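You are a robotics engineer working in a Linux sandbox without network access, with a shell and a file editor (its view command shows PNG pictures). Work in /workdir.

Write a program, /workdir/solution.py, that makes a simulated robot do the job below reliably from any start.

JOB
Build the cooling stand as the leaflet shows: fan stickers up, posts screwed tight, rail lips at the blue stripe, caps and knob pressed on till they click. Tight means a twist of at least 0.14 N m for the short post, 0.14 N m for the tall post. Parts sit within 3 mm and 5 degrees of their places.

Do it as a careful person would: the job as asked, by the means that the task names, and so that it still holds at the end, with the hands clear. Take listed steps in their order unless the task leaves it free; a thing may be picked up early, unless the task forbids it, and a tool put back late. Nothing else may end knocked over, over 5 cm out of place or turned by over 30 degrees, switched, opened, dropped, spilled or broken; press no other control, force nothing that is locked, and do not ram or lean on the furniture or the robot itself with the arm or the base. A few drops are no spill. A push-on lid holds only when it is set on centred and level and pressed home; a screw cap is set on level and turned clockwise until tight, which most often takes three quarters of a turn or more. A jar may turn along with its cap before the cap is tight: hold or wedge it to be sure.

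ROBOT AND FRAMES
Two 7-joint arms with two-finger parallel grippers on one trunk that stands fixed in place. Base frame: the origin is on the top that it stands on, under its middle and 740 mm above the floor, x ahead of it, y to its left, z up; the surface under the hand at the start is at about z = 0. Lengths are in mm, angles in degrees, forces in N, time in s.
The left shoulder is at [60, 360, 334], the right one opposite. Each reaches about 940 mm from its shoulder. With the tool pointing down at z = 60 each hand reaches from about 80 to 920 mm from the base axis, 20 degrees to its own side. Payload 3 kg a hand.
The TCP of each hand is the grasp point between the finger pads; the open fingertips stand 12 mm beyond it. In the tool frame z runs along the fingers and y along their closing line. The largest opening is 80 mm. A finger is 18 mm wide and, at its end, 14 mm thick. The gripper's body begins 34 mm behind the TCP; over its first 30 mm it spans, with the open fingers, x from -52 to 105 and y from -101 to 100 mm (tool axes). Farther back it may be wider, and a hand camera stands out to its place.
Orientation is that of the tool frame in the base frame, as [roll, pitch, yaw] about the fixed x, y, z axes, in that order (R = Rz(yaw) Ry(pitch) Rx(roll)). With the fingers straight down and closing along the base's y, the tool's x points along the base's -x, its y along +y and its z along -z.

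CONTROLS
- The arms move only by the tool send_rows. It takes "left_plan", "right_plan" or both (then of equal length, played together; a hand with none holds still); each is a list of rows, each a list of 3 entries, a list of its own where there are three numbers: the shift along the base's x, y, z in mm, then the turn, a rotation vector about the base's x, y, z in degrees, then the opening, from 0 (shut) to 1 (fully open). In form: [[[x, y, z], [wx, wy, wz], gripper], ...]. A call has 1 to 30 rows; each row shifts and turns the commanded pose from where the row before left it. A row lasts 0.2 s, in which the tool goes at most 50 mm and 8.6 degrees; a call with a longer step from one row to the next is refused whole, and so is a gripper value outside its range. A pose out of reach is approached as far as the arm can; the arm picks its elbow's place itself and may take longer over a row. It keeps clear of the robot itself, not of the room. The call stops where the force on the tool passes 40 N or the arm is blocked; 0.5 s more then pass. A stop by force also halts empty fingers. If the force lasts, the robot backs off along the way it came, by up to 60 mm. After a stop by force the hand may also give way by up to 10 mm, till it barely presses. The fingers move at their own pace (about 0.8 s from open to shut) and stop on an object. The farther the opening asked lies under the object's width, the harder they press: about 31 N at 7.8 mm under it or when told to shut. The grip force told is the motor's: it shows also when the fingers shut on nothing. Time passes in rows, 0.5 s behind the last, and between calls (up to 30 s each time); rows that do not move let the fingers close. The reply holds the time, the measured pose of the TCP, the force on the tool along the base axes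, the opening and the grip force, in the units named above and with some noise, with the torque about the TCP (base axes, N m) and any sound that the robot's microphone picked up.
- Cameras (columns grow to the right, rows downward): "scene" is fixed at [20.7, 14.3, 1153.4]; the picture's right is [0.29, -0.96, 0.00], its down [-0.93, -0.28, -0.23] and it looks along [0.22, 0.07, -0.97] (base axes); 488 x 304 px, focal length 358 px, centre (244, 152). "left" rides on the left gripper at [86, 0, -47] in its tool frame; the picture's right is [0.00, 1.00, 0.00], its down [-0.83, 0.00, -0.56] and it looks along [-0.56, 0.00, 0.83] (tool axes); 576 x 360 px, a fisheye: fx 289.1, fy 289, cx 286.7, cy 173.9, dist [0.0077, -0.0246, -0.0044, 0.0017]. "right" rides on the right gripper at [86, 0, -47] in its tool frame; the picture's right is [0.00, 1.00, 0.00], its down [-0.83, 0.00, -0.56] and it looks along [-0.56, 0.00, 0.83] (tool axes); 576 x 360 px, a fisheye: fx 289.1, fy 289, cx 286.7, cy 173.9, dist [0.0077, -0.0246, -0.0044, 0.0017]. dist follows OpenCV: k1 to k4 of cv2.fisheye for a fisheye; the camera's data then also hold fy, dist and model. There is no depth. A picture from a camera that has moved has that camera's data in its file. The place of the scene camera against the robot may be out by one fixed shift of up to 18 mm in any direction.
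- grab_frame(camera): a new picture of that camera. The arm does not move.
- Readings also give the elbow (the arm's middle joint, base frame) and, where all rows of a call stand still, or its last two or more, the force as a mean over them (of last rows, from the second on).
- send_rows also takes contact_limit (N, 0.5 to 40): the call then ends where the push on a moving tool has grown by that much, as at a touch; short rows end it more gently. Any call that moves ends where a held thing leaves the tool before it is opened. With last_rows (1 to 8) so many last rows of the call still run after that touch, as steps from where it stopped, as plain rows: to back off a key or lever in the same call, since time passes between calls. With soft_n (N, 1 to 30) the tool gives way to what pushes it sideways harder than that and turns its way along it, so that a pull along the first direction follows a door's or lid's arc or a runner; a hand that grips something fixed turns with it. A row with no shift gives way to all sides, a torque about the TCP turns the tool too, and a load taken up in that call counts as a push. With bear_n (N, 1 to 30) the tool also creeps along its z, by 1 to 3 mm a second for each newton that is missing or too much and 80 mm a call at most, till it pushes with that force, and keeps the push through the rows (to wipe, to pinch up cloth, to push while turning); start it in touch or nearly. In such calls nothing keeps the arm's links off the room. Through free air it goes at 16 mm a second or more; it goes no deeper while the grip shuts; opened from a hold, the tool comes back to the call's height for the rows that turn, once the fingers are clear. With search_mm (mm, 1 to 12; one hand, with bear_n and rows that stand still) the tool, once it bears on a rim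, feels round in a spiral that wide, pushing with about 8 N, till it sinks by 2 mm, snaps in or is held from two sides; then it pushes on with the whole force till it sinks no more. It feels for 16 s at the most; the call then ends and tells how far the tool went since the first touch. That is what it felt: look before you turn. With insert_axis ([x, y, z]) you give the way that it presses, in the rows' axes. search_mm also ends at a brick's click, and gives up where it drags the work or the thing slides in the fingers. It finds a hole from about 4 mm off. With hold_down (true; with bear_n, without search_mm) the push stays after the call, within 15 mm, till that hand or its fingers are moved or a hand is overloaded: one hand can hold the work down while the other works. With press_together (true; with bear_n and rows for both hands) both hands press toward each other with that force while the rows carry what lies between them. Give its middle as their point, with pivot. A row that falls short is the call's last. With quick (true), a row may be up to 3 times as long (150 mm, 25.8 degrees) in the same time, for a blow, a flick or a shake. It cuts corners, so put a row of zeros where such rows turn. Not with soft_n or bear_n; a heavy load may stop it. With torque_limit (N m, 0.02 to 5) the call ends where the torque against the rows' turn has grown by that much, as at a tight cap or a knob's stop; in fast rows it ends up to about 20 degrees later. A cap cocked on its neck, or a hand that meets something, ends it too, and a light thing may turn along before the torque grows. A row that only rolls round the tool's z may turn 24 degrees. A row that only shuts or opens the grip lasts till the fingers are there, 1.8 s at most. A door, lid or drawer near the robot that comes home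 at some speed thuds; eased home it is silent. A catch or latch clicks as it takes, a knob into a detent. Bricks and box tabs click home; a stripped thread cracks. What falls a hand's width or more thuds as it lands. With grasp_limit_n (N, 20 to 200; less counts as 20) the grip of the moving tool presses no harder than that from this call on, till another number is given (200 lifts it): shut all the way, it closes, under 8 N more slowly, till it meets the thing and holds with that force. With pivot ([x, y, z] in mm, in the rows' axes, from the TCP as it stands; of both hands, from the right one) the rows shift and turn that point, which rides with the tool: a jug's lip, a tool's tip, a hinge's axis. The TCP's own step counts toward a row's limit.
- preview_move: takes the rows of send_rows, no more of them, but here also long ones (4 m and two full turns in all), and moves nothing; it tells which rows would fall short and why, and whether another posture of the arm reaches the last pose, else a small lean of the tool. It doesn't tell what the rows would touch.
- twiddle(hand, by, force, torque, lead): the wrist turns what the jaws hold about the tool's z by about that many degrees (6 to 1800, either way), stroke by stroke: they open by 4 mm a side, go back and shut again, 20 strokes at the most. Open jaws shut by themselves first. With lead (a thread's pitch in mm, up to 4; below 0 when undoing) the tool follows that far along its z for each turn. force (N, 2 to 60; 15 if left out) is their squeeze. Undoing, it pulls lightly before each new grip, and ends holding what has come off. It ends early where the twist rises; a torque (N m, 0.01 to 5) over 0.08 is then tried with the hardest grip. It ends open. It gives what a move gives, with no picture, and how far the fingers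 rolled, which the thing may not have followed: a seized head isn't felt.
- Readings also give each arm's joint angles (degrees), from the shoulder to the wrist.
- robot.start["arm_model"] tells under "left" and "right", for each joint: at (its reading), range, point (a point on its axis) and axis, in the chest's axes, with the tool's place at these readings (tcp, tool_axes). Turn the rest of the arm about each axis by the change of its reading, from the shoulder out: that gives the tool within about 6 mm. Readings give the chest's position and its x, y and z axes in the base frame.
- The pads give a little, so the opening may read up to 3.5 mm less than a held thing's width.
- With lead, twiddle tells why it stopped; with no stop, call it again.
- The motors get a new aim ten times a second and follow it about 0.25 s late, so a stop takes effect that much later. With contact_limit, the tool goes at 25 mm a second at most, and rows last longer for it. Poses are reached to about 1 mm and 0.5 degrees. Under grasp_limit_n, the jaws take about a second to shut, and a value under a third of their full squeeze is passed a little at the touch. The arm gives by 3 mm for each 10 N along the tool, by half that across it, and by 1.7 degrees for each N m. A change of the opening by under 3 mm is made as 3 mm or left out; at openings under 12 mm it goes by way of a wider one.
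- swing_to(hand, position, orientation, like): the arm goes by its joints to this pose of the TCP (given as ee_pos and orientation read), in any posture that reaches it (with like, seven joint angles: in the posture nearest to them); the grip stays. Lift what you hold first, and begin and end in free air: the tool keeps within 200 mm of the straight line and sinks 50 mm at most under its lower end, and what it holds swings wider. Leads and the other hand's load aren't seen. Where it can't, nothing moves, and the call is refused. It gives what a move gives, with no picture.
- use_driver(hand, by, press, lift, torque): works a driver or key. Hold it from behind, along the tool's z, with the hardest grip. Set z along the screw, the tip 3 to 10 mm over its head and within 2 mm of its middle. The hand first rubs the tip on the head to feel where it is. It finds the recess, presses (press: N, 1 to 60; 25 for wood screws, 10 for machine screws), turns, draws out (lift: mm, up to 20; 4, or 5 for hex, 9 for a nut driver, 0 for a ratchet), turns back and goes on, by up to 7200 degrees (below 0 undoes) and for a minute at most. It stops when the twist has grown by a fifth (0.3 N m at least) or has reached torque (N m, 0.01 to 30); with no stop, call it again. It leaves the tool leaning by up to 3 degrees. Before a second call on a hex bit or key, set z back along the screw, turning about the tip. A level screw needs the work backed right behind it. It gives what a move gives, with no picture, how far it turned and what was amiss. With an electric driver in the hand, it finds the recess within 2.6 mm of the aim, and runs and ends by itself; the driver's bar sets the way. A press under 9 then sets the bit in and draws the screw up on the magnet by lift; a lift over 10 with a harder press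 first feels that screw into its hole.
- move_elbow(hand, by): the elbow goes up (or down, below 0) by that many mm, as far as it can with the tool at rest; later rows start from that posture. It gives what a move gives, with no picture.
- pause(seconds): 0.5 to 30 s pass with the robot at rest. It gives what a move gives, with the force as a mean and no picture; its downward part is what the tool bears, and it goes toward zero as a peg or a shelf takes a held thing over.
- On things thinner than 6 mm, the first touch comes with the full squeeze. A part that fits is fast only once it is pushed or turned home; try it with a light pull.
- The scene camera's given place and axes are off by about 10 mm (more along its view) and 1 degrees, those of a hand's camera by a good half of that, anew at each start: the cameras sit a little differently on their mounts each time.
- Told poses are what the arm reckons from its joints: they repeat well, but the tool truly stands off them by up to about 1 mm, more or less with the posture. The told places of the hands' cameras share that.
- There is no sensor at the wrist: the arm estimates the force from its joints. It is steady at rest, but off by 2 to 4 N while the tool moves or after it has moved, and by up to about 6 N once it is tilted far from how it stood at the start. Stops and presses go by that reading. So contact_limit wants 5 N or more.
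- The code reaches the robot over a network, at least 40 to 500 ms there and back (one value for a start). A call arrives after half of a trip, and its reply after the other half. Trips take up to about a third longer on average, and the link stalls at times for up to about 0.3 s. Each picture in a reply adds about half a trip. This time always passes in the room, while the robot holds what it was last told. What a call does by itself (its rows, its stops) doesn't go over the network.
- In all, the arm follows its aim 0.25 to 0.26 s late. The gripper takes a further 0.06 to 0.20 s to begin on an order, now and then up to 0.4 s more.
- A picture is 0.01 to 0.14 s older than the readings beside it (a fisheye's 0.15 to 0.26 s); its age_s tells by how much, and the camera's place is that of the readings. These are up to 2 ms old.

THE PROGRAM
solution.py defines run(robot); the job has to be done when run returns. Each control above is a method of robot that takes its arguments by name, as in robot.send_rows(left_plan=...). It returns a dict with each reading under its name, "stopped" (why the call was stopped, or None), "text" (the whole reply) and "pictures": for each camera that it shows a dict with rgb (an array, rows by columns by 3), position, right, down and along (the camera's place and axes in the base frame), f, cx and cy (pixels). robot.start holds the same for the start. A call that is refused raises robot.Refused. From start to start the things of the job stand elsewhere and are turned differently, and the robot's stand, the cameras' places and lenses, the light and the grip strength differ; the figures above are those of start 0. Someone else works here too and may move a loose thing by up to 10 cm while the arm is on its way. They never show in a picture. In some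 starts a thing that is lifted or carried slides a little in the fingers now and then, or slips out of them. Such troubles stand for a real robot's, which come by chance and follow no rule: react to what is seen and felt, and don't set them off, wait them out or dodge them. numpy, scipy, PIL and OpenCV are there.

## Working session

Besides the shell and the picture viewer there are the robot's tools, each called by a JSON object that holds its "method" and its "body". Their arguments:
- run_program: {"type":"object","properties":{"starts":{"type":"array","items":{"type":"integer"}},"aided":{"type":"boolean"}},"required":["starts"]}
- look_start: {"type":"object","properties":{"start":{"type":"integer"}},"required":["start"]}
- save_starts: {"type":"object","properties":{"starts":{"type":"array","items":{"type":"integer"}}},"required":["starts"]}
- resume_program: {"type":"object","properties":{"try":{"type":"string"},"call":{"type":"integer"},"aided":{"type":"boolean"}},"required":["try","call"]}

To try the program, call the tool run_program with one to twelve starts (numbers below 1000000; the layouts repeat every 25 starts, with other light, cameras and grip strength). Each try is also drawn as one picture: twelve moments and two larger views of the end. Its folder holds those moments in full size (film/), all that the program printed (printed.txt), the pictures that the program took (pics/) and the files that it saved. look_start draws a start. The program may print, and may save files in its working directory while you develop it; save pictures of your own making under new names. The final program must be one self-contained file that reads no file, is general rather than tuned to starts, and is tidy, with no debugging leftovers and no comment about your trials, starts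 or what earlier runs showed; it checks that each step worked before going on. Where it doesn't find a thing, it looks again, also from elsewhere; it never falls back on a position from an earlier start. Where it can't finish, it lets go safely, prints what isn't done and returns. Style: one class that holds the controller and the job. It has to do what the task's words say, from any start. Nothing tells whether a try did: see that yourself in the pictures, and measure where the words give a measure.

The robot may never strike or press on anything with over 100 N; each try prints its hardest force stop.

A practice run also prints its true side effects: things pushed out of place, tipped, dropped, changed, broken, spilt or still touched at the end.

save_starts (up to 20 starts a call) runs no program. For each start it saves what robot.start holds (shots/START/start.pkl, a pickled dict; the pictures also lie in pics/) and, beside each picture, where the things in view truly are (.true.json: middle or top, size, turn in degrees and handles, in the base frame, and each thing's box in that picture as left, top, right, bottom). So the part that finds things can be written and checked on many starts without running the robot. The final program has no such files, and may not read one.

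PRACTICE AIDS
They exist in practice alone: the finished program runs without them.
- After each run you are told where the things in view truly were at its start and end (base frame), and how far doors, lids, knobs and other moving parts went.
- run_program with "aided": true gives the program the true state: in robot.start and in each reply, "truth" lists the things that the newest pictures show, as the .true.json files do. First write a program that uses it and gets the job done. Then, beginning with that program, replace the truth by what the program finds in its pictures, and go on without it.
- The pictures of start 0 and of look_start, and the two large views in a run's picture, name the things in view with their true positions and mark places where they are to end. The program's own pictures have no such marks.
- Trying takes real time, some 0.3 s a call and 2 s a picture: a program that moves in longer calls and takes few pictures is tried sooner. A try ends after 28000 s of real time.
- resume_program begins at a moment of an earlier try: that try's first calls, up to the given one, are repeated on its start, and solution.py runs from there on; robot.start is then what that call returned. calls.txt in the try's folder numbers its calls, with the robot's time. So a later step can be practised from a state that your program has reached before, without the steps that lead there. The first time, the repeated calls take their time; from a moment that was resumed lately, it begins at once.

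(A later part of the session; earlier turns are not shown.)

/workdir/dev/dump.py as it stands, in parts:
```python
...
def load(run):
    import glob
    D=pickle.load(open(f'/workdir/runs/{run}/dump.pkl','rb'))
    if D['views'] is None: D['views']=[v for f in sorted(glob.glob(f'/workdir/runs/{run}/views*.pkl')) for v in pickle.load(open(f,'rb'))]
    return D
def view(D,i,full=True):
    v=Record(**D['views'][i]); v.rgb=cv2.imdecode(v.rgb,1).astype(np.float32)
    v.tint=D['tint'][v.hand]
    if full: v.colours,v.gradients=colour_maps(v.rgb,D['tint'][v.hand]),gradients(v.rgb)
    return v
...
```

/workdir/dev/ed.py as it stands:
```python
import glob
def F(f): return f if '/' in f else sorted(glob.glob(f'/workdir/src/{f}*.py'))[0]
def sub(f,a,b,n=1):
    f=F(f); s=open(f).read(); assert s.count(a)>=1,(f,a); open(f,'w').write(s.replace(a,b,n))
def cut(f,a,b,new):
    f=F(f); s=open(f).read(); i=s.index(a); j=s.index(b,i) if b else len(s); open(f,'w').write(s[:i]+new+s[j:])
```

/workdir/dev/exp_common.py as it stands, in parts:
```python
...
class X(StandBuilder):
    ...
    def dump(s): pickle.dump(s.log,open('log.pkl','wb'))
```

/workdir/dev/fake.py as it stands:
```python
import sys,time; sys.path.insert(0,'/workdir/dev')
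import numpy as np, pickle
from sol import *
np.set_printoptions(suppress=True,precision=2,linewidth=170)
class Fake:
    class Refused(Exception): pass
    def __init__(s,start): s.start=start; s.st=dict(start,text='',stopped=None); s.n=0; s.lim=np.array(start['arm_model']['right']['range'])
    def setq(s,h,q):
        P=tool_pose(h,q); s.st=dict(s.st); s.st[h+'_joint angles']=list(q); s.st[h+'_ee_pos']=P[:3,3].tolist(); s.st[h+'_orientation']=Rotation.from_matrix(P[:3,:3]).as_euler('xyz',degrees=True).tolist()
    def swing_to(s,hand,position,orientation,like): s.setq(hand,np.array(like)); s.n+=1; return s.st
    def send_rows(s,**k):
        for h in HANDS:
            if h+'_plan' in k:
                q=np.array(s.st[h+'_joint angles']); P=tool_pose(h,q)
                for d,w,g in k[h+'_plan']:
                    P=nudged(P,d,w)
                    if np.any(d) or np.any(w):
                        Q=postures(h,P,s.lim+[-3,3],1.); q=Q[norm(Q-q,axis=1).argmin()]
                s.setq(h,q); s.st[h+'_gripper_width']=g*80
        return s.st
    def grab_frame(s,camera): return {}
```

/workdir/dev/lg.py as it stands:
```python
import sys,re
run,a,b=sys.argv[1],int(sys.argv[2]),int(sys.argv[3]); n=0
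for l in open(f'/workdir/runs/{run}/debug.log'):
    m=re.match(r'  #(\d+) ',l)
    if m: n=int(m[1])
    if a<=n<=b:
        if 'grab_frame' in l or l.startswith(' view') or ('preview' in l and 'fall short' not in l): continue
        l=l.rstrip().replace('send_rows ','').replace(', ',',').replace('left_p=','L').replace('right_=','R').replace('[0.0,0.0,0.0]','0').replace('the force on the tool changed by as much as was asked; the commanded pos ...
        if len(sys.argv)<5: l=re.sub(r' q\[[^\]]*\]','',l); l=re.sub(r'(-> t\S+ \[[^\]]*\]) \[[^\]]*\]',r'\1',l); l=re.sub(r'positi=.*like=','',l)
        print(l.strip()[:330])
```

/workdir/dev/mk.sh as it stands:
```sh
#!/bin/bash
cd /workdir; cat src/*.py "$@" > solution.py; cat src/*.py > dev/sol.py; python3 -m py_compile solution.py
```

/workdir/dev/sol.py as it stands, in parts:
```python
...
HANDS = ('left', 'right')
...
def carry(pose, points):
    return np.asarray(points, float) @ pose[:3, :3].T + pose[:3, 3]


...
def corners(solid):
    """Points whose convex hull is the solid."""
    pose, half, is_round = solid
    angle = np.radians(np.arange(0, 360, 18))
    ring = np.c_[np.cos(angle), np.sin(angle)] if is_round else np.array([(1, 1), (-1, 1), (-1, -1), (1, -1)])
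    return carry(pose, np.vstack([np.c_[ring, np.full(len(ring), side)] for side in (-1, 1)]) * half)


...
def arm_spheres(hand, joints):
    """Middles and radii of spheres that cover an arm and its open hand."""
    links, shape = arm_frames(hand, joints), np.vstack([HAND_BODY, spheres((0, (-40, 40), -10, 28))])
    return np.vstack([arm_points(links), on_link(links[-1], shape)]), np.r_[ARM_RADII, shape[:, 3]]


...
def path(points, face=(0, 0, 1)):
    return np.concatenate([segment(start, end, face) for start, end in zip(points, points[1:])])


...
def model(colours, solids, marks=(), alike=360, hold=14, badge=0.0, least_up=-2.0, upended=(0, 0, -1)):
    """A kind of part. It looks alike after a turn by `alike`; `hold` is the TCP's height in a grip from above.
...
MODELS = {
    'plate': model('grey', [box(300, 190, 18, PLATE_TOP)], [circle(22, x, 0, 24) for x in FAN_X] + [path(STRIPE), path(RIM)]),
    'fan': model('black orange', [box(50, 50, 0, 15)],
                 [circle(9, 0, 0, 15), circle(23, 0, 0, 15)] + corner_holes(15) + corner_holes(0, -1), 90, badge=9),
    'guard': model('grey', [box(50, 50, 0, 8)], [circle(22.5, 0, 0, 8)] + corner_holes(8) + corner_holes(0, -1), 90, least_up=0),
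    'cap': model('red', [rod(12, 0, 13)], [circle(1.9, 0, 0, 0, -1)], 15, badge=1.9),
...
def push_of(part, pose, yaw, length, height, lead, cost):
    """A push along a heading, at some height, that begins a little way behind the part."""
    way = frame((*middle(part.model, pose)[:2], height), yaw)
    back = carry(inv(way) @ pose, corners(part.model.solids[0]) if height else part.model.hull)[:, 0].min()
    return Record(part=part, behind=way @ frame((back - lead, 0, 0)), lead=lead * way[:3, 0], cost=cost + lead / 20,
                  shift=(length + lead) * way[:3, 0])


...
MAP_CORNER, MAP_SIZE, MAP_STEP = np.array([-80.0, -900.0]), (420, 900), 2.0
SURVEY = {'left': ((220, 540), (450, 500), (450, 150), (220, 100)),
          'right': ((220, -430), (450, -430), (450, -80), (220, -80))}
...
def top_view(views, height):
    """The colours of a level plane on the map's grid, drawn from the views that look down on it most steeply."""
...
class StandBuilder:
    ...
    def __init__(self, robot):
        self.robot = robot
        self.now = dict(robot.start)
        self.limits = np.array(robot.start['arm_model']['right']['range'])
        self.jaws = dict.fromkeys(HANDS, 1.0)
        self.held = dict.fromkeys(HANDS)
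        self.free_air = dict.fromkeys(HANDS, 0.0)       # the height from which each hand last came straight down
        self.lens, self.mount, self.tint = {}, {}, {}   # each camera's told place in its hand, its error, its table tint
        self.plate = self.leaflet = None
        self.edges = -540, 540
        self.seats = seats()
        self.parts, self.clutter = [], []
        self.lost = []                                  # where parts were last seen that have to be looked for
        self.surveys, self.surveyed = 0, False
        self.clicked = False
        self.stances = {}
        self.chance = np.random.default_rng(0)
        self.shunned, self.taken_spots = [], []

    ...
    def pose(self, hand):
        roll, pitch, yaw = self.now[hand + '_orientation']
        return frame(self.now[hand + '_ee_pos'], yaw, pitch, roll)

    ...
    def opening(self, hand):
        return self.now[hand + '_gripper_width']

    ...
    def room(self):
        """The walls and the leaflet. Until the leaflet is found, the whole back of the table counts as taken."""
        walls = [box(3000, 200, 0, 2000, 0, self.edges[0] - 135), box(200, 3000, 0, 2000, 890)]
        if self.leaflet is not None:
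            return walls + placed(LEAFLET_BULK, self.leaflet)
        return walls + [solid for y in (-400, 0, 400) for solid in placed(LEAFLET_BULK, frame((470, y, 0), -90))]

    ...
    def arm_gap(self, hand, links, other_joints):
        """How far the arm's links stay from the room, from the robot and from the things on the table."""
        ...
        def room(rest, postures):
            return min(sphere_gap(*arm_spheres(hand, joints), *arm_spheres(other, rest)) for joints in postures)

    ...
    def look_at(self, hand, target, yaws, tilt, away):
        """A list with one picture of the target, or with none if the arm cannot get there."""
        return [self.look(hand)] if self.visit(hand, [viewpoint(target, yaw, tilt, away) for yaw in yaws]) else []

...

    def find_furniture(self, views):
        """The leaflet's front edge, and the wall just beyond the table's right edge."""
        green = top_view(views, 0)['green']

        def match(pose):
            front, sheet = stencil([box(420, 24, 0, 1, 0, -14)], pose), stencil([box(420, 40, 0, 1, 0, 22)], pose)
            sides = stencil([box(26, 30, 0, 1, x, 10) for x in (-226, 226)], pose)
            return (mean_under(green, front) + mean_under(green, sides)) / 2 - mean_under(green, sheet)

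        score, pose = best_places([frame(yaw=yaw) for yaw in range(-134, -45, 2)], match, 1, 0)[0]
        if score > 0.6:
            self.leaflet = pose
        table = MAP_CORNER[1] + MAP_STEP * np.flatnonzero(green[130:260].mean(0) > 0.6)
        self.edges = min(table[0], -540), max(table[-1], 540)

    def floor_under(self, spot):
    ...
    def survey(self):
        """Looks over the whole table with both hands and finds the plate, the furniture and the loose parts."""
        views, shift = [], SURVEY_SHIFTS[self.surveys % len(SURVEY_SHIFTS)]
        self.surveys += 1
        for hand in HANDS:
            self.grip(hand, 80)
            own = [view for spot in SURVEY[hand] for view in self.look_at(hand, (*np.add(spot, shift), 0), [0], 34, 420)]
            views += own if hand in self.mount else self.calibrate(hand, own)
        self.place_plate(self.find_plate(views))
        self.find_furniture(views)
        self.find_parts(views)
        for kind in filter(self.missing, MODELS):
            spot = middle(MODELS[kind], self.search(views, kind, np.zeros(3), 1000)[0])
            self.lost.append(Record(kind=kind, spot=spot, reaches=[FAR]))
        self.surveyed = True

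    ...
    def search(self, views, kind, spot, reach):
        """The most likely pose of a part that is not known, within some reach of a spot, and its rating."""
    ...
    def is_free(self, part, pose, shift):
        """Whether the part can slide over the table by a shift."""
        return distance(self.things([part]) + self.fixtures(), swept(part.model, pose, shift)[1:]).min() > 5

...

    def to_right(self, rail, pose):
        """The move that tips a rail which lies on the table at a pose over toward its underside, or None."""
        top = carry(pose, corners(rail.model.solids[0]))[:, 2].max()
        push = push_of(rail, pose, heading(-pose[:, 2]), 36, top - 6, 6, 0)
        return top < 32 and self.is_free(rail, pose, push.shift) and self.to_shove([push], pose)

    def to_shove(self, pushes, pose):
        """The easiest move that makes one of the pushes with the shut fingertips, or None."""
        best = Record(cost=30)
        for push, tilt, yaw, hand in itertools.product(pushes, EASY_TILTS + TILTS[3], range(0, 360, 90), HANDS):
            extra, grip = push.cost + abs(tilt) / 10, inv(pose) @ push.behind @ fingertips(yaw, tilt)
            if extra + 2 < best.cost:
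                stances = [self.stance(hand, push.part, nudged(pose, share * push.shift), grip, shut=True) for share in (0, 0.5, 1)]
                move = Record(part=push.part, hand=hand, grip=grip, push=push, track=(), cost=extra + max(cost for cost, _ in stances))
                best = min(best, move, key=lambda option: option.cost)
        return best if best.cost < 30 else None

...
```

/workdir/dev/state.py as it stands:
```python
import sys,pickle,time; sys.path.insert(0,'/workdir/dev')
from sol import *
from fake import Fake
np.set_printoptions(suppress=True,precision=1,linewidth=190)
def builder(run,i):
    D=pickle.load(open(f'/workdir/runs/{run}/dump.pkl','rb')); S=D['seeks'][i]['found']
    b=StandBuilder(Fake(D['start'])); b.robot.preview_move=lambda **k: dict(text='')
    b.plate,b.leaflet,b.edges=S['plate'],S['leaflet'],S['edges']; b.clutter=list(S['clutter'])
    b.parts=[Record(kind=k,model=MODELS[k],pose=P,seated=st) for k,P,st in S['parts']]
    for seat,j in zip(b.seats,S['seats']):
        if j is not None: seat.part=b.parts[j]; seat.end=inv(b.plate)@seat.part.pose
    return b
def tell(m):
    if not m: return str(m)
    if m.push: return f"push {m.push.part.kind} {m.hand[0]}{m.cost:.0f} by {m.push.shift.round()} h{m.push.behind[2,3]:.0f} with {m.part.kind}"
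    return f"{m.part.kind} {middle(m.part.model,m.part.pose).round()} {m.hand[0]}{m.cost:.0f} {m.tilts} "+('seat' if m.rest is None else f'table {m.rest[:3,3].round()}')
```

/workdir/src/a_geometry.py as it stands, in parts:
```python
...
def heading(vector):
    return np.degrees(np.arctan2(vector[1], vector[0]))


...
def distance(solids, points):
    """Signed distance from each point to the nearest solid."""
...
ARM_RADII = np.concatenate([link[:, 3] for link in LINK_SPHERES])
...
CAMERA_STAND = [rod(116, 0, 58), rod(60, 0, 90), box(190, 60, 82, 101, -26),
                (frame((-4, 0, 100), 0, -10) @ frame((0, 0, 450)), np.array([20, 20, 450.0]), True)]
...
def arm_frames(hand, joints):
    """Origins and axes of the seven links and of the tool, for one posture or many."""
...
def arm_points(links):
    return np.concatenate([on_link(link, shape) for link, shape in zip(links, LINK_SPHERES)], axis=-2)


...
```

```bash
cd /workdir; grep -B4 -A3 leant runs/028_start27/debug.log | cut -c1-420; echo; grep -E "^(MOVE|TROUBLE|SEEK)" runs/028_start46/debug.log | sed -n 2,14p | cut -c1-120; python dev/lg.py 028_start46 141 145 | cut -c1-300;  python dev/lg.py 028_start46 157 158 | cut -c1-300; python dev/lg.py 028_start73 1426 1435 | cut -c1-200
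```

```text
MOVE #1087 tall post at [ 275. -245.   13.] l cost 6 tilts (-32, 58) table [ 290. -145.    0.]
  #1088 send_rows left_p=(1, [0.0, 0.0, 0.0], [0.0, 0.0, 0.0], 0.44) -> t2193.9 [229.6, 360.0, 788.1] [-179.8, 44.9, -179.7] F[-0.4, 3.2, 2.3] T-0.44 w34.7 g0.2 q[0, -65, 0, 110, 0, 90, 0] 
  #1089 swing_to hand=right positi=[496, -103, 219] orient=[160, -36, 48] like=[78, 1, -55, 141, -110, 4, -90] -> t2196.2 [496.3, -102.9, 218.8] [159.9, -36.0, 47.9] F[1.4, -0.6, -0.2] T-0.16 w79.6 g0.1 q[82, 0, -59, 141, -111, 4, -89] 
  #1090 swing_to hand=right positi=[630, -201, 478] orient=[-136, -39, -66] like=[57, -17, -37, 127, -73, 32, -60] -> t2198.1 [630.0, -201.1, 478.4] [-135.9, -38.6, -65.6] F[1.5, 1.1, -1.3] T-0.38 w79.6 g0.0 q[54, -17, -35, 127, -72, 31, -61] 
  #1091 swing_to hand=right positi=[535, -336, 696] orient=[-135, 17, -119] like=[35, -35, -17, 114, -36, 60, -30] -> t2200.6 [607.1, -284.7, 603.7] [-127.7, -8.6, -98.7] F[0.3, 1.3, 0.2] T-0.26 w79.6 g0.1 q[40, -26, -23, 120, -51, 45, -45] the right forearm leant on something, up to 69 N | stopped (right hand): the arm was blocked (forearm on something outside); the commanded pose is now the measured one
TROUBLE #1091 v123 the right arm did not reach its posture
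MOVE #1091 tall post at [ 275. -245.   13.] l cost 1 tilts (0, 0) table [ 290. -117.   13.]
  #1092 send_rows left_p=(1, [0.0, 0.0, 0.0], [0.0, 0.0, 0.0], 0.44) -> t2203.2 [229.8, 360.0, 788.0] [-179.8, 44.9, -179.7] F[0.5, 3.9, 2.4] T-0.57 w34.7 g0.0 q[0, -65, 0, 110, 0, 90, 0] 

MOVE #86 fan at [283. 328.   8.] r cost 9 tilts (0, 0) seat [ 0.  0. 24.]
MOVE #112 fan at [153. 255.   8.] r cost 6 tilts (45, 45) table [260. 150.   0.]
TROUBLE #121 v23 the right hand was held up
MOVE #121 fan at [153. 255.   8.] r cost 12 tilts (45, 45) table [260. 150.   0.]
TROUBLE #133 v23 the right hand was held up
MOVE #133 fan at [153. 255.   8.] l cost 17 tilts (45, 45) table [260. 150.   0.]
TROUBLE #145 v23 the left hand was held up
MOVE #145 fan at [153. 255.   8.] l cost 19 tilts (45, 45) table [260. 150.   0.]
TROUBLE #158 v23 the left hand was held up
MOVE #158 fan at [153. 255.   8.] r cost 3 tilts (-32, -32) table [260. 131.   0.]
SEEK 1 #197 v26-30 13s fan [260. 131.   8.] (40, 270) (3.3, [260.0, 133.0, 8.0]) [('fan', [260, 133, 8], 'up')]
MOVE #197 fan at [260. 133.   8.] r cost 7 tilts (0, 0) seat [75.  0. 24.]
MOVE #222 guard at [363. 160.  16.] l cost 5 tilts (0, 0) seat [-75.   0.  39.]
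#141 swing_to hand=left [108,10,-62,155,42,79,-16] -> t259.7 [150.2,128.7,126.6] F[-0.4,1.4,-1.1] T0.37 w60.0 g0.0
#142 swing_to hand=left [131,35,-84,170,56,75,-21] REFUSED it found no way there; nothing moved
#143 swing_to hand=left [117,22,-71,163,48,77,-18] -> t261.1 [137.9,197.4,87.2] F[-0.2,-0.1,-1.5] T0.15 w60.0 g0.1
#144 swing_to hand=left [131,35,-84,170,56,75,-21] REFUSED it found no way there; nothing moved
#145 L(5,[15.3,57.9,-9.9],[6.5,-10.9,5.4],0.75) -> t262.8 [151,247,78.5] F[-1.6,0.5,-1] T0.2 w60.0 g0.0 left hand out of reach,approached as far as the arm can: row 4 (row 4: the arm would meet the robot's body; short by 9.0 mm and 2.0 degrees)
TROUBLE #145 v23 the left hand was held up
MOVE #145 fan at [153. 255.   8.] l cost 19 tilts (45,45) table [260. 150.   0.]
#157 swing_to hand=left [5,-70,109,170,60,80,-67] REFUSED it found no way there; nothing moved
#158 L(2,[-5,2.3,-5.4],[-0.6,-0.2,-2.8],0.75) -> t278.2 [158.2,253.1,82.7] F[-1.9,1.2,2.7] T0.21 w60.0 g0.0 left hand out of reach,approached as far as the arm can: row 1 (row 1: the arm would meet the robot's body; short by 8.0 mm and 3.0 degrees)
TROUBLE #158 v23 the left hand was held up
MOVE #158 fan at [153. 255.   8.] r cost 3 tilts (-32,-32) table [260. 131.   0.]
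#1426 L(1,0,0,1.0) -> t2718.5 [320.9,520.5,95.3] F[-1.4,0.6,0.2] T-0.1 w79.6 g0.2
fit close_in lipped rail v163 x[ 0.5 -0.1  0.   0.   0.   0. ] d[0.1 0.2 0. ] share 0.96 n292 fill 0.82
#1428 L(1,0,0,0.0) -> t2720.4 [320.8,520.5,95.2] F[-1.6,0.8,0.1] T08 w0.0 g26.9
#1429 L(2,[0.1,0.2,0],[0,-0.1,0],0.0) -> t2721.4 [320.8,520.5,95.2] F[-1.2,0.6,0.1] T-0.1 w0.0 g26.4
#1430 L(16,[0.1,0.2,-57.3],[0,-0.1,0],0.0) contac=10 -> t2725.3 [320.9,520.7,37.7] F[-1.7,-0.5,0.8] T08 w0.0 g26.7
#1431 L(3,[0,0,-2.8],[-0.2,0.2,0.1],0.0) contac=10 -> t2726.7 [321.2,521,34.5] F[-0.9,-0.1,1.1] T04 w0.0 g27.0
#1432 L(12,[-41.1,-8.6,0],0,0.0) contac=10 -> t2729.7 [280.4,512.7,35.6] F[0.5,-0.1,4.3] T-0.11 w0.0 g26.9
#1433 L(2,[3.4,0.7,0],0,0.0) -> t2730.8 [283.2,512.8,35.7] F[-1.5,1.2,4.1] T-0.17 w0.0 g26.9
#1434 L(5,[0,0.2,59.5],0,0.0) -> t2732.5 [283.5,512.6,94.4] F[-1.1,-0.5,1] T-0.17 w0.0 g26.7
#1435 L(1,0,0,1.0) -> t2734.0 [283.8,512.7,94.3] F[-1.4,-0.5,1] T-0.19 w79.8 g0.0
```

```bash
cd /workdir; sed -n 150,168p src/a_geometry.py; sed -n 182,231p src/a_geometry.py; cat > dev/t54.py <<'E'
from state import *
from dump import load
D=load('028_start27'); print([(i,S['call']) for i,S in enumerate(D['seeks'])])
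i=max(i for i,S in enumerate(D['seeks']) if S['call']<1088); b=builder('028_start27',i); print(b.edges,b.leaflet[:3,3],heading(b.leaflet[:,0]))
for q in ([82,0,-59,141,-111,4,-89],[54,-17,-35,127,-72,31,-61],[40,-26,-23,120,-51,45,-45],[35,-35,-17,114,-36,60,-30]):
    q=np.array(q,float); L=arm_frames('right',q[None]); P=arm_points(L)[0]
    print(q,'elbow',L[3][0][0],'wrist',L[5][0][0],'gap',b.arm_gap('right',L,np.array([0,-65,0,110,0,90,0.])), (distance(CAMERA_STAND,P)-ARM_RADII).min(),(distance(b.room(),P)-ARM_RADII).min())
E
cd dev; python t54.py
```

```text
SHOULDER = np.array([60.0, -360.0, 334.0])          # of the right arm; the left arm is its mirror image
MIRROR = np.array([1.0, -1.0, 1.0])
LINK_TWIST = (0, -90, 90, 90, -90, 90, 90)
LINK_OFFSET = np.array([[0, 0, 0], [0, 0, 0], [0, -316, 0], [82.5, 0, 0], [-82.5, 384, 0], [0, 0, 0], [88, 0, 0]])
JOINT_SIGN, JOINT_ZERO = np.array([1, 1, 1, -1, 1, -1, 1]), np.array([0, 0, 0, 0, 0, 180, 45])
TOOL_LENGTH, TOOL_TURN = 207, turn('z', 135)
HOME = np.array([0.0, -35.0, 0.0, 140.0, 0.0, 75.0, 0.0])
WAITING = np.array([25.0, -12.0, 0.0, 152.0, 0.0, 40.0])
LINK_SPHERES = (
    spheres((0, (-80, -30), 0, 58)),
    spheres((0, 0, (30, 80), 58), (0, (-70, -130, -190), 0, 60)),
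    spheres((0, 0, -70, 60), (82, (20, 60), 0, 56)),
    spheres((0, 0, (20, 60), 56), (-82, (60, 110), 0, 58)),
    spheres((0, 0, -220, 55), (0, 52, -175, 45), (0, 85, (-125, -70), 36), (0, (30, 80), 0, 52)),
    spheres((0, 0, 9, 52), (88, (-20, 35), 0, 50)))
ARM_RADII = np.concatenate([link[:, 3] for link in LINK_SPHERES])
ARM_LINKS = np.concatenate([np.full(len(link), i) for i, link in enumerate(LINK_SPHERES)])
HAND_BODY = spheres(((-13, 13), np.linspace(-95, 95, 14), -41, 11), (0, np.linspace(-78, 78, 6), (-64, -88), 31),
def arm_frames(hand, joints):
    """Origins and axes of the seven links and of the tool, for one posture or many."""
    angles = np.asarray(joints) * JOINT_SIGN + JOINT_ZERO
    origin, axes, links = SHOULDER + np.zeros(angles.shape[:-1] + (3,)), np.eye(3), []
    for i in range(7):
        origin, axes = origin + axes @ LINK_OFFSET[i], axes @ link_turn(i, angles[..., i])
        links.append((origin, axes))
    side = MIRROR if hand == 'left' else np.ones(3)
    links.append((origin + axes[..., 2] * TOOL_LENGTH, axes @ TOOL_TURN * side))
    return [(origin * side, axes * side[:, None]) for origin, axes in links]


def tool_pose(hand, joints):
    pose = np.eye(4)
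    pose[:3, 3], pose[:3, :3] = arm_frames(hand, joints)[-1]
    return pose


def on_link(link, points):
    origin, axes = link
    return points[:, :3] @ np.swapaxes(axes, -1, -2) + origin[..., None, :]


def arm_points(links):
    return np.concatenate([on_link(link, shape) for link, shape in zip(links, LINK_SPHERES)], axis=-2)


def arm_spheres(hand, joints):
    """Middles and radii of spheres that cover an arm and its open hand."""
    links, shape = arm_frames(hand, joints), np.vstack([HAND_BODY, spheres((0, (-40, 40), -10, 28))])
    return np.vstack([arm_points(links), on_link(links[-1], shape)]), np.r_[ARM_RADII, shape[:, 3]]


def parked(hand, spot):
    """A posture in which an arm leaves the most room for the other one to work at a spot."""
    away = spot[:2] * (MIRROR[:2] if hand == 'left' else 1) - SHOULDER[:2]
    if norm(away) > 340:
        return np.array([-15.0 if hand == 'left' else 0.0, -55, 0, 120, 0, 90, 0])
    bearing = 15 * np.round(heading(away) / 15)
    if hand == 'left' and bearing > 50:
        return np.array([bearing - 180, -10, 0, 110, 0, 80, 0])
    return np.array([np.clip(bearing, -15, 45 if hand == 'left' else 15), -65, 0, 110, 0, 90, 0])


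def sphere_gap(points, radii, others, other_radii):
    """The least gap between each set of spheres and one other set."""
    gaps = cdist(points.reshape(-1, 3), others) - other_radii
    return (gaps.min(1).reshape(points.shape[:-1]) - radii).min(-1)


[(0, 0), (1, 139), (2, 185), (3, 510), (4, 553), (5, 741), (6, 883), (7, 922), (8, 1055), (9, 1071), (10, 1111), (11, 1147), (12, 1336)]
(-540, np.float64(898.0)) [480. 242.   0.] -84.0
[  82.    0.  -59.  141. -111.    4.  -89.] elbow [ 135.9 -327.8  650. ] wrist [ 417.4 -208.3  403.5] gap [136.] 268.07797641199 136.00502689321866
[ 54. -17. -35. 127. -72.  31. -61.] elbow [  82.  -410.3  656. ] wrist [ 439.8 -265.5  583.3] gap [53.2] 237.5132054616617 53.211210634612314
[ 40. -26. -23. 120. -51.  45. -45.] elbow [  26.9 -429.9  651.3] wrist [ 398.2 -309.   693.8] gap [33.3] 225.38521945735926 33.284857894334095
[ 35. -35. -17. 114. -36.  60. -30.] elbow [ -21.7 -446.7  638.1] wrist [ 327.4 -339.4  782.7] gap [17.1] 222.21712897991347 17.105555873922526
```

View /workdir/runs/028_start27/film.png

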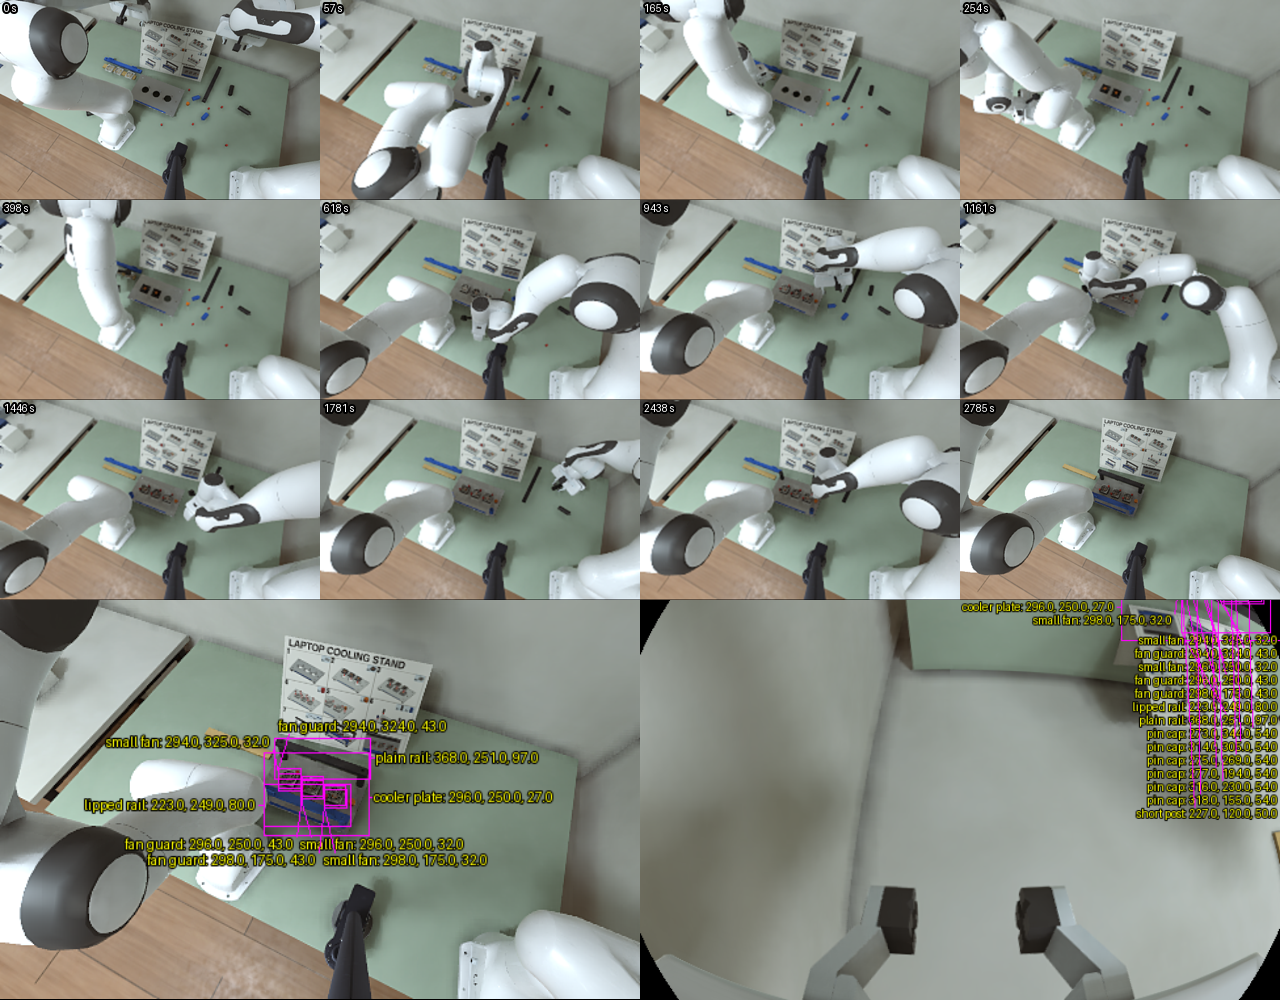

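```bash
cd /workdir/dev; grep -n "MAP_CORNER\|^SURVEY" ../src/*.py | head -5 | cut -c1-200; cat > t55.py <<'E'
from state import *
from dump import load,view
import glob
seen={}
for f in sorted(glob.glob('/workdir/runs/0*/dump.pkl'))[::-1]:
    run=f.split('/')[3]; n=int(run.split('start')[1])%25
    if seen.get(n,0)>=2: continue
    seen[n]=seen.get(n,0)+1
    D=load(run); last=D['seeks'][0]['last'] if D.get('seeks') else 18
    vs=[view(D,k) for k in range(min(last,18))]
    for v in vs: v.camera=v.told@D['mount'][v.hand]
    g=top_view(vs,0)['green']; t=MAP_CORNER[1]+MAP_STEP*np.flatnonzero(g[130:260].mean(0)>.6)
    r=MAP_CORNER[0]+MAP_STEP*np.flatnonzero(g[:,np.abs(MAP_CORNER[1]+MAP_STEP*np.arange(g.shape[1])-t[0]-80)<60].mean(1)>.6)
    print(n,run,t[0],t[-1],t[-1]-t[0],'x',r[0],r[-1],flush=True)
E
python t55.py | sort -n | paste - - 
```

```text
../src/c_pictures.py:3:MAP_CORNER, MAP_SIZE, MAP_STEP = np.array([-80.0, -900.0]), (420, 900), 2.0
../src/c_pictures.py:4:SURVEY = {'left': ((220, 540), (450, 500), (450, 150), (220, 100)),
../src/c_pictures.py:6:SURVEY_SHIFTS = ((0, 0), (-60, 60), (40, -70), (-60, -70), (40, 60))
../src/c_pictures.py:80:    grid[..., :2] = MAP_CORNER + MAP_STEP * np.moveaxis(np.indices(MAP_SIZE), 0, -1)
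../src/c_pictures.py:93:def cover(solids, grown=0, corner=MAP_CORNER, size=MAP_SIZE):
0 021_start0 -580.0 878.0 1458.0 x -58.0 748.0	1 019_start1 -678.0 776.0 1454.0 x -58.0 754.0
1 026_start1 -678.0 776.0 1454.0 x -58.0 754.0	2 020_start2 -480.0 898.0 1378.0 x 140.0 754.0
2 028_start27 -480.0 898.0 1378.0 x 140.0 754.0	3 021_start3 -728.0 728.0 1456.0 x -52.0 650.0
3 024_start3 -728.0 728.0 1456.0 x -52.0 640.0	4 019_start4 -580.0 878.0 1458.0 x -46.0 748.0
6 021_start6 -678.0 778.0 1456.0 x -70.0 730.0	7 020_start7 -580.0 876.0 1456.0 x -58.0 754.0
8 024_start8 -728.0 726.0 1454.0 x -80.0 752.0	8 028_start33 -728.0 728.0 1456.0 x -80.0 752.0
9 019_start9 -678.0 778.0 1456.0 x -46.0 754.0	9 026_start9 -678.0 778.0 1456.0 x -52.0 752.0
10 028_start35 -680.0 778.0 1458.0 x -64.0 752.0	11 022_start11 -878.0 578.0 1456.0 x -80.0 646.0
11 023_start11 -878.0 578.0 1456.0 x -80.0 646.0	13 019_start13 -678.0 776.0 1454.0 x -64.0 754.0
13 026_start13 -678.0 778.0 1456.0 x -64.0 754.0	14 019_start14 -580.0 880.0 1460.0 x -58.0 748.0
14 026_start14 -580.0 880.0 1460.0 x -58.0 752.0	15 025_start15 -780.0 678.0 1458.0 x -80.0 634.0
15 028_start40 -778.0 678.0 1456.0 x -80.0 616.0	16 019_start16 -776.0 678.0 1454.0 x -70.0 646.0
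17 019_start17 -776.0 678.0 1454.0 x -80.0 664.0	18 020_start18 -728.0 728.0 1456.0 x -64.0 752.0
19 021_start19 -678.0 778.0 1456.0 x -58.0 754.0	19 027_start44 -678.0 778.0 1456.0 x -80.0 752.0
20 022_start20 -728.0 728.0 1456.0 x -80.0 754.0	20 023_start20 -728.0 728.0 1456.0 x -80.0 752.0
21 021_start21 -778.0 678.0 1456.0 x -80.0 646.0	21 028_start46 -778.0 678.0 1456.0 x -80.0 610.0
22 019_start22 -630.0 828.0 1458.0 x -58.0 754.0	23 024_start23 -580.0 878.0 1458.0 x -52.0 730.0
23 028_start73 -580.0 878.0 1458.0 x -52.0 754.0	24 027_start49 -628.0 826.0 1454.0 x -58.0 752.0
24 028_start74 -630.0 826.0 1456.0 x -58.0 752.0	
```

```bash
cd /workdir; sed -n 1,8p src/c_pictures.py; sed -n 76,91p src/c_pictures.py; grep -n -A8 "^def viewpoint" src/*.py; cat > dev/t56.py <<'E'
from state import *
import re,glob
# lowest y reached by the right arm in the first survey / later
for f in sorted(glob.glob('/workdir/runs/028_start*/debug.log')):
    lo=[0,0]; k=0; prev=None
    for l in open(f):
        if l.startswith('SURVEY'): k=1
        m=re.search(r'(hand=right|right_=).* q(\[.*?\])',l)
        if m:
            q=np.array(eval(m[2]),float)
            for qq in (np.linspace(prev,q,6) if prev is not None and 'swing' in l else [q]):
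                P,r=arm_spheres('right',qq); lo[k]=min(lo[k],(P[:,1]-r)[4:].min())
            prev=q
    print(f.split('/')[3],np.round(lo))
E
cd dev; python t56.py
```

```text
# ---------------------------------------------------------------------------------------------------- pictures

MAP_CORNER, MAP_SIZE, MAP_STEP = np.array([-80.0, -900.0]), (420, 900), 2.0
SURVEY = {'left': ((220, 540), (450, 500), (450, 150), (220, 100)),
          'right': ((220, -430), (450, -430), (450, -80), (220, -80))}
SURVEY_SHIFTS = ((0, 0), (-60, 60), (40, -70), (-60, -70), (40, 60))
COLOURS = ('green', 'grey', 'black', 'red', 'orange', 'blue')


def top_view(views, height):
    """The colours of a level plane on the map's grid, drawn from the views that look down on it most steeply."""
    grid = np.full(MAP_SIZE + (3,), float(height))
    grid[..., :2] = MAP_CORNER + MAP_STEP * np.moveaxis(np.indices(MAP_SIZE), 0, -1)
    total, colours = np.full(MAP_SIZE, 1e-6, np.float32), dict.fromkeys(COLOURS, 0)
    for view in views:
        coarse = grid[1::3, 1::3].reshape(-1, 3)
        ray = view.camera[:3, 3] - coarse
        weight = in_sight(view, coarse)[1] * ramp(ray[:, 2] / norm(ray, axis=1), 0.4, 1) ** 4 * 400 / norm(ray, axis=1)
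        weight = cv2.erode(weight.reshape(MAP_SIZE[0] // 3, -1).astype(np.float32), None)
        weight, pixels = cv2.resize(weight, MAP_SIZE[::-1]), project(view, carry(inv(view.camera), grid))
        total += weight
        colours = {name: colours[name] + weight * sample(view.colours[name], pixels) for name in COLOURS}
    return {name: colours[name] / (total + 1e-3) for name in COLOURS}

src/c_pictures.py:10:def viewpoint(target, yaw, tilt, away):
src/c_pictures.py-11-    """The tool pose from which the hand's camera looks at a target from some way off."""
src/c_pictures.py-12-    pose = tool_frame(target, yaw, tilt)
src/c_pictures.py-13-    return pose @ frame(-np.array([86, 0, -47]) - away * np.array([-0.56, 0, 0.83]))
src/c_pictures.py-14-
src/c_pictures.py-15-
src/c_pictures.py-16-def project(view, local):
src/c_pictures.py-17-    """Pixels of points that are given in the fisheye camera's own frame."""
src/c_pictures.py-18-    radius = np.hypot(local[..., 0], local[..., 1]) + 1e-9
028_start27 [-544. -544.]
028_start33 [-542. -665.]
028_start35 [-544. -588.]
028_start40 [-542. -754.]
028_start46 [-542. -759.]
028_start73 [-542. -548.]
028_start74 [-544. -567.]
```

```bash
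cd /workdir; cat > dev/t57.py <<'E'
from state import *
import re,glob
rows=[]; ok=[]
for f in sorted(glob.glob('/workdir/runs/02[0-9]_start*/debug.log')):
    for l in open(f):
        m=re.search(r'#(\d+) \w+ (?:hand=)?(left|right).* q(\[.*?\])',l)
        if not m: continue
        h=m[2]; q=np.array(eval(m[3]),float); P,r=arm_spheres(h,q); n=len(ARM_RADII); P,r=P[n-3:-2],r[n-3:-2]
        d=np.minimum(norm(P[:,:2]-(60,360),axis=1),norm(P[:,:2]-(60,-360),axis=1))-r+1000*(P[:,2]>330); i=d.argmin()
        if "meet the robot's body" in l: rows.append((f.split('/')[3],m[1],h[0],round(d[i]),round(P[i,2]),r[i]))
        elif d[i]<105: ok.append((d[i],P[i,2],r[i]))
for r in rows: print(*r)
ok=np.array(ok)
for z in range(0,330,30):
    s=ok[(ok[:,1]>=z)&(ok[:,1]<z+30)]
    if len(s): print(z,len(s),{int(r):int(s[s[:,2]==r,0].min()) for r in set(s[:,2])})
E
cd dev; python t57.py
```

```text
020_start12 840 r 108 107 11.0
020_start12 876 r 114 127 8.0
020_start12 885 r 112 100 11.0
020_start12 906 r 111 133 8.0
020_start12 923 r 113 126 8.0
020_start12 928 r 114 125 8.0
027_start28 492 r 112 324 50.0
027_start28 578 r 118 321 50.0
027_start45 125 r 106 115 11.0
028_start46 121 r 115 183 22.0
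028_start46 133 r 106 136 11.0
028_start46 145 l 110 114 11.0
028_start46 158 l 109 121 11.0
60 14 {8: 98, 31: 99}
90 37 {8: 102, 11: 96}
120 56 {8: 100, 11: 101, 22: 104, 31: 97}
150 34 {8: 102, 11: 102, 22: 85, 31: 98}
180 63 {8: 80, 22: 88, 31: 99}
210 44 {8: 81, 50: 94, 22: 93, 31: 92}
240 32 {11: 79, 31: 88}
270 53 {50: 91, 22: 76}
300 8 {50: 83, 31: 82}
```

```bash
cd /workdir; python - <<'E'
import sys; sys.path.insert(0,'dev')
from ed import *
sub('c_pic',"'right': ((220, -430), (450, -430), (450, -80), (220, -80))}","'right': ((450, -80), (450, -430), (220, -430), (220, -80))}")
sub('d_m',"self.edges = -540, 540","self.edges = LEAST_EDGES")
sub('c_pic',"COLOURS = (","LEAST_EDGES = -480, 480                             # the table reaches at least this far to each side\nCOLOURS = (")
sub('d_m',"self.edges[0] - 135","self.edges[0] - 145")
sub('e_s','''    def find_furniture(self, views):
        """The leaflet's front edge, and the wall just beyond the table's right edge."""
''','''    def find_table(self, views):
        """The table's two ends, as far as it has been seen. A wall stands just beyond the right one."""
        table = MAP_CORNER[1] + MAP_STEP * np.flatnonzero(top_view(views, 0)['green'][130:260].mean(0) > 0.6)
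        self.edges = min([*table, *LEAST_EDGES]), max([*table, *LEAST_EDGES])

    def find_leaflet(self, views):
        """The leaflet is known by its front edge, with table before it and beside it."""
''')
sub('e_s','''        table = MAP_CORNER[1] + MAP_STEP * np.flatnonzero(green[130:260].mean(0) > 0.6)
        self.edges = min(table[0], -540), max(table[-1], 540)
''','')
sub('e_s','''            own = [view for spot in SURVEY[hand] for view in self.look_at(hand, (*np.add(spot, shift), 0), [0], 34, 420)]
''','''            own = []
            for x, y in np.add(SURVEY[hand], shift):
                own += self.look_at(hand, (x, max(y, self.edges[0] + 100), 0), [0], 34, 420)
                if own and self.leaflet is None:
                    self.find_table(views + own)
''')
sub('e_s','''        self.find_furniture(views)
''','''        self.find_table(views)
        self.find_leaflet(views)
''')
cut('f_plan','    def to_right(','    def to_shove(','''    def to_right(self, rail, pose):
        """The rising push that tips a rail which lies on the table at a pose over toward its underside, or None."""
        top = carry(pose, corners(rail.model.solids[0]))[:, 2].max()
        push = push_of(rail, pose, heading(-pose[:, 2]), 30, top - 10, 6, 0)
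        free = top < 32 and self.is_free(rail, pose, push.shift)
        push.shift[2] = 10.5
        return free and self.to_shove([push], pose)

''')
E
cat > dev/exp_resume.py <<'E'

class Resumer(Dbg):
    def build(s):
        run,i=eval(open('/workdir/dev/resume.txt').read()); D=pickle.load(open(f'/workdir/runs/{run}/dump.pkl','rb')); S=D['seeks'][i]['found']
        s.plate,s.leaflet,s.edges,s.clutter,s.mount,s.tint=S['plate'],S['leaflet'],S['edges'],list(S['clutter']),D['mount'],D['tint']
        s.parts=[Record(kind=k,model=MODELS[k],pose=P,seated=st) for k,P,st in S['parts']]; s.surveys,s.surveyed=1,True
        for seat,j in zip(s.seats,S['seats']):
            if j is not None: seat.part=s.parts[j]; seat.end=inv(s.plate)@seat.part.pose; seat.done=True
        for h in HANDS: s.jaws[h]=min(s.opening(h)/80,1)
        super().build()
BUILDER=Resumer
E
echo "('028_start73',15)" > dev/resume.txt; bash dev/mk.sh dev/dbg.py dev/exp_resume.py; python -c "import solution"; grep -n "" runs/028_start73/calls.txt | sed -n '1,2p;1420,1424p'; python dev/lg.py 028_start73 1420 1422 | cut -c1-100; python dev/lg.py 028_start33 78 92 | cut -c1-220
```

```text
1:1 0.8 s send_rows
2:2 3.9 s swing_to
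1420:1420 2718.5 s send_rows
1421:1421 2718.7 s grab_frame
1422:1422 2720.4 s send_rows
1423:1423 2721.4 s send_rows
1424:1424 2725.3 s send_rows
#1420 swing_to hand=left [-42,-15,5,165,5,35,-167] -> t2697.9 [323.7,563.3,157.6] F[0.3,0.9,1.7] T-0
#1421 L(1,0,0,1.0) -> t2698.8 [323.8,562.9,157.6] F[0.2,0.8,2.1] T-0.11 w79.6 g0.1
SEEK 15 #1422 v158-162 13s lipped rail [289. 514.  12.] [40] (2.2,[289,514,12]) [('lipped rail',[289
MOVE #1422 PUSH lipped rail at [289. 514.  12.] by [-41.  -9.   0.] l cost 5 tilt 15 height 19 with 
#78 R(1,0,0,0.0) -> t164.1 [323.8,-35.5,98] F[1.7,0.2,0.9] T02 w49.3 g44.7
fit find_in_hand fan v19 x[-0.5  0.1  0.7 -0.  -0.2  0. ] d[0.2 0.1 0.1] share 0.89 n227 fill 0.53
fit find_seat plate v19 x[-0.1  0.2  0.3 -0.   0.   0.1] d[0.1 0.2 0.1] share 0.91 n547 fill 0.85
#80 R(2,[-0.2,-0.3,1],[-0.1,0,0.3],0.0) -> t165.7 [323.5,-35.6,98.9] F[2.9,-0.3,0.5] T03 w49.3 g44.9
#81 R(8,[0.1,-0.2,-27.4],[-0.1,0,0.3],0.0) contac=10 -> t168.0 [323.7,-35.7,71.6] F[0.6,-0.6,0.9] T0.01 w49.3 g44.6
#82 R(2,[-0.1,-0.1,-0.6],[-0.1,0,-0.2],0.0) -> t169.2 [323.7,-35.6,71.6] F[0.5,-0.1,-0.8] T0.0 w49.3 g44.8
#83 R(27,[-0.1,-0.2,-33.6],[0.4,0,-0.2],0.0) contac=10 -> t174.6 [323.5,-35.6,43.5] F[1.7,0.1,0.1] T0.01 w49.0 g43.6 stopped in row 24 (right hand): CONTACT
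#84 R(6,[0.1,-0.2,-5.5],[0.4,0,-0.2],0.0) contac=10 -> t176.2 [323.7,-35.5,43.5] F[1.5,-0.5,0.1] T02 w49.0 g43.7 stopped in row 4 (right hand): CONTACT
#85 R(10,0,0,0.0) bear_n=10 search=4 insert=[0,0,-1] -> t193.3 [322.2,-38.3,42] F[2.1,2.4,5.2] T04 w49.0 g43.7 the right tool went since the first touch: [-1.6,-3,-1.2]
#86 R(5,[0,0,-4],0,0.0) contac=10 -> t194.8 [322.2,-38.8,41.9] F[0.8,-0.7,0.8] T03 w49.0 g44.4 stopped in row 4 (right hand): CONTACT
TROUBLE #86 v19 the fan would not go onto its place
#87 R(5,[0,0,56.2],0,0.0) -> t196.5 [321.9,-39.2,97.9] F[1.9,-0.3,0.3] T01 w49.0 g43.7
ONWARD #87 fan at [328. 117.   8.] r cost 6 tilts (0,0) seat [-75.   0.  24.]
#88 swing_to hand=right [51,7,0,153,0,20,-42] -> t197.6 [323.4,-35,97.6] F[1.7,-0.9,-0.1] T05 w49.0 g43.7
#90 R(1,0,0,0.0) -> t198.8 [323.4,-34.8,97.8] F[1.7,-0.8,-0.2] T05 w49.0 g43.7
fit find_in_hand fan v20 x[ 0.2  0.   3.7 -0.2 -0.1 -0.1] d[0.2 0.1 0.1] share 0.87 n226 fill 0.56
fit find_seat plate v20 x[-1.6 -3.2  0.4 -0.   0.  -0.7] d[0.1 0.2 0.1] share 0.93 n540 fill 0.85
#92 R(2,[-1.4,-4,5],[-0.2,-0.3,-0.7],0.0) -> t200.4 [322.1,-39,103] F[1.8,0.4,0.5] T04 w49.0 g43.6
```

```bash
cd /workdir; grep -E " 269[89]\." runs/028_start73/calls.txt
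```

```text
1415 2698.8 s send_rows
1416 2698.9 s grab_frame
```

{"method": "resume_program", "body": {"try": "028_start73", "call": 1415}}

```text
start 73: the program ran to its end; ended at 2958 s after 121 calls; force stops 0; side effects: none; picture: runs/029_start73/film.png
truly, at the start (base frame, mm): cooler plate middle [227.0, 131.0, 27.0], turned 176.0 degrees; small fan middle [187.0, 312.0, 8.0], turned -30.0 degrees; fan guard middle [360.0, 370.0, 16.0], turned -90.0 degrees; small fan middle [286.0, 293.0, 8.0], turned -173.0 degrees; fan guard middle [357.0, 448.0, 16.0], turned -87.0 degrees; small fan middle [129.0, 494.0, 8.0], turned 0.0 degrees; fan guard middle [360.0, 540.0, 16.0], turned -90.0 degrees; lipped rail middle [421.0, 447.0, 14.0], turned -90.0 degrees; plain rail middle [534.0, -171.0, 7.0], turned -82.0 degrees; pin cap middle [365.0, -167.0, 7.0], turned -51.0 degrees; short post middle [385.0, -44.0, 26.0], turned -108.0 degrees; short post middle [295.0, -90.0, 13.0], turned -22.0 degrees; tall post middle [290.0, -218.0, 13.0], turned -157.0 degrees; tall post middle [384.0, -249.0, 13.0], turned -136.0 degrees; speed knob middle [258.0, -35.0, 8.0], turned -167.0 degrees; leaflet middle [579.0, 209.0, 133.0], turned -91.0 degrees
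truly, at the end (base frame, mm): cooler plate middle [227.0, 130.0, 27.0], turned 176.0 degrees; small fan middle [227.0, 131.0, 32.0], turned -4.0 degrees; fan guard middle [302.0, 126.0, 43.0], turned -94.0 degrees; small fan middle [302.0, 125.0, 32.0], turned 177.0 degrees; fan guard middle [227.0, 130.0, 43.0], turned -94.0 degrees; small fan middle [153.0, 135.0, 32.0], turned -93.0 degrees; fan guard middle [153.0, 135.0, 43.0], turned -94.0 degrees; lipped rail middle [231.0, 203.0, 80.0], turned 176.0 degrees; plain rail middle [223.0, 60.0, 31.0], turned -4.0 degrees; pin cap middle [323.0, 145.0, 54.0], turned -135.0 degrees; pin cap middle [131.0, 116.0, 54.0], turned -4.0 degrees; pin cap middle [248.0, 149.0, 54.0], turned -10.0 degrees; pin cap middle [281.0, 107.0, 54.0], turned 86.0 degrees; pin cap middle [174.0, 154.0, 54.0], turned 170.0 degrees; pin cap middle [206.0, 112.0, 54.0], turned -173.0 degrees; short post middle [359.0, 194.0, 50.0], turned -80.0 degrees
The stand is built.
```

```bash
cd /workdir; d=$(ls -d runs/029*); grep -E "^(MOVE|ONWARD|TROUBLE|SEEK|SURVEY|END)" $d/debug.log | cut -c1-170 | head -30
```

```text
MOVE #0 PUSH lipped rail at [289. 514.  12.] by [-35.  -7.  10.] l cost 5 tilt 15 height 15 with fingers
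TROUBLE #5 v0 the lipped rail is no longer where it was
SEEK 0 #23 v1-5 20s lipped rail [289. 514.  12.] [270] (2.4, [288.0, 511.0, 7.0]) []
SEEK 1 #41 v6-10 19s lipped rail [288. 512.   6.] [40] (2.4, [288.0, 511.0, 6.0]) [('lipped rail', [288, 512, 6], 'up')]
MOVE #41 lipped rail at [288. 512.   6.] l cost 15 tilts (0, 0) seat [  0. -72.  66.]
MOVE #68 plain rail at [ 534. -172.    7.] r cost 2 tilts (0, 0) seat [ 0. 72. 90.]
TROUBLE #100 v16 the plain rail is not in its place
SEEK 2 #116 v17-21 19s plain rail [223.  58.  97.] (40, 270) (2.5, [224.0, 60.0, 31.0]) [('plain rail', [223, 58, 97], 'up', 'SEATED')]
END 2958.2 242s real 65s cpu 121 calls left: []
```

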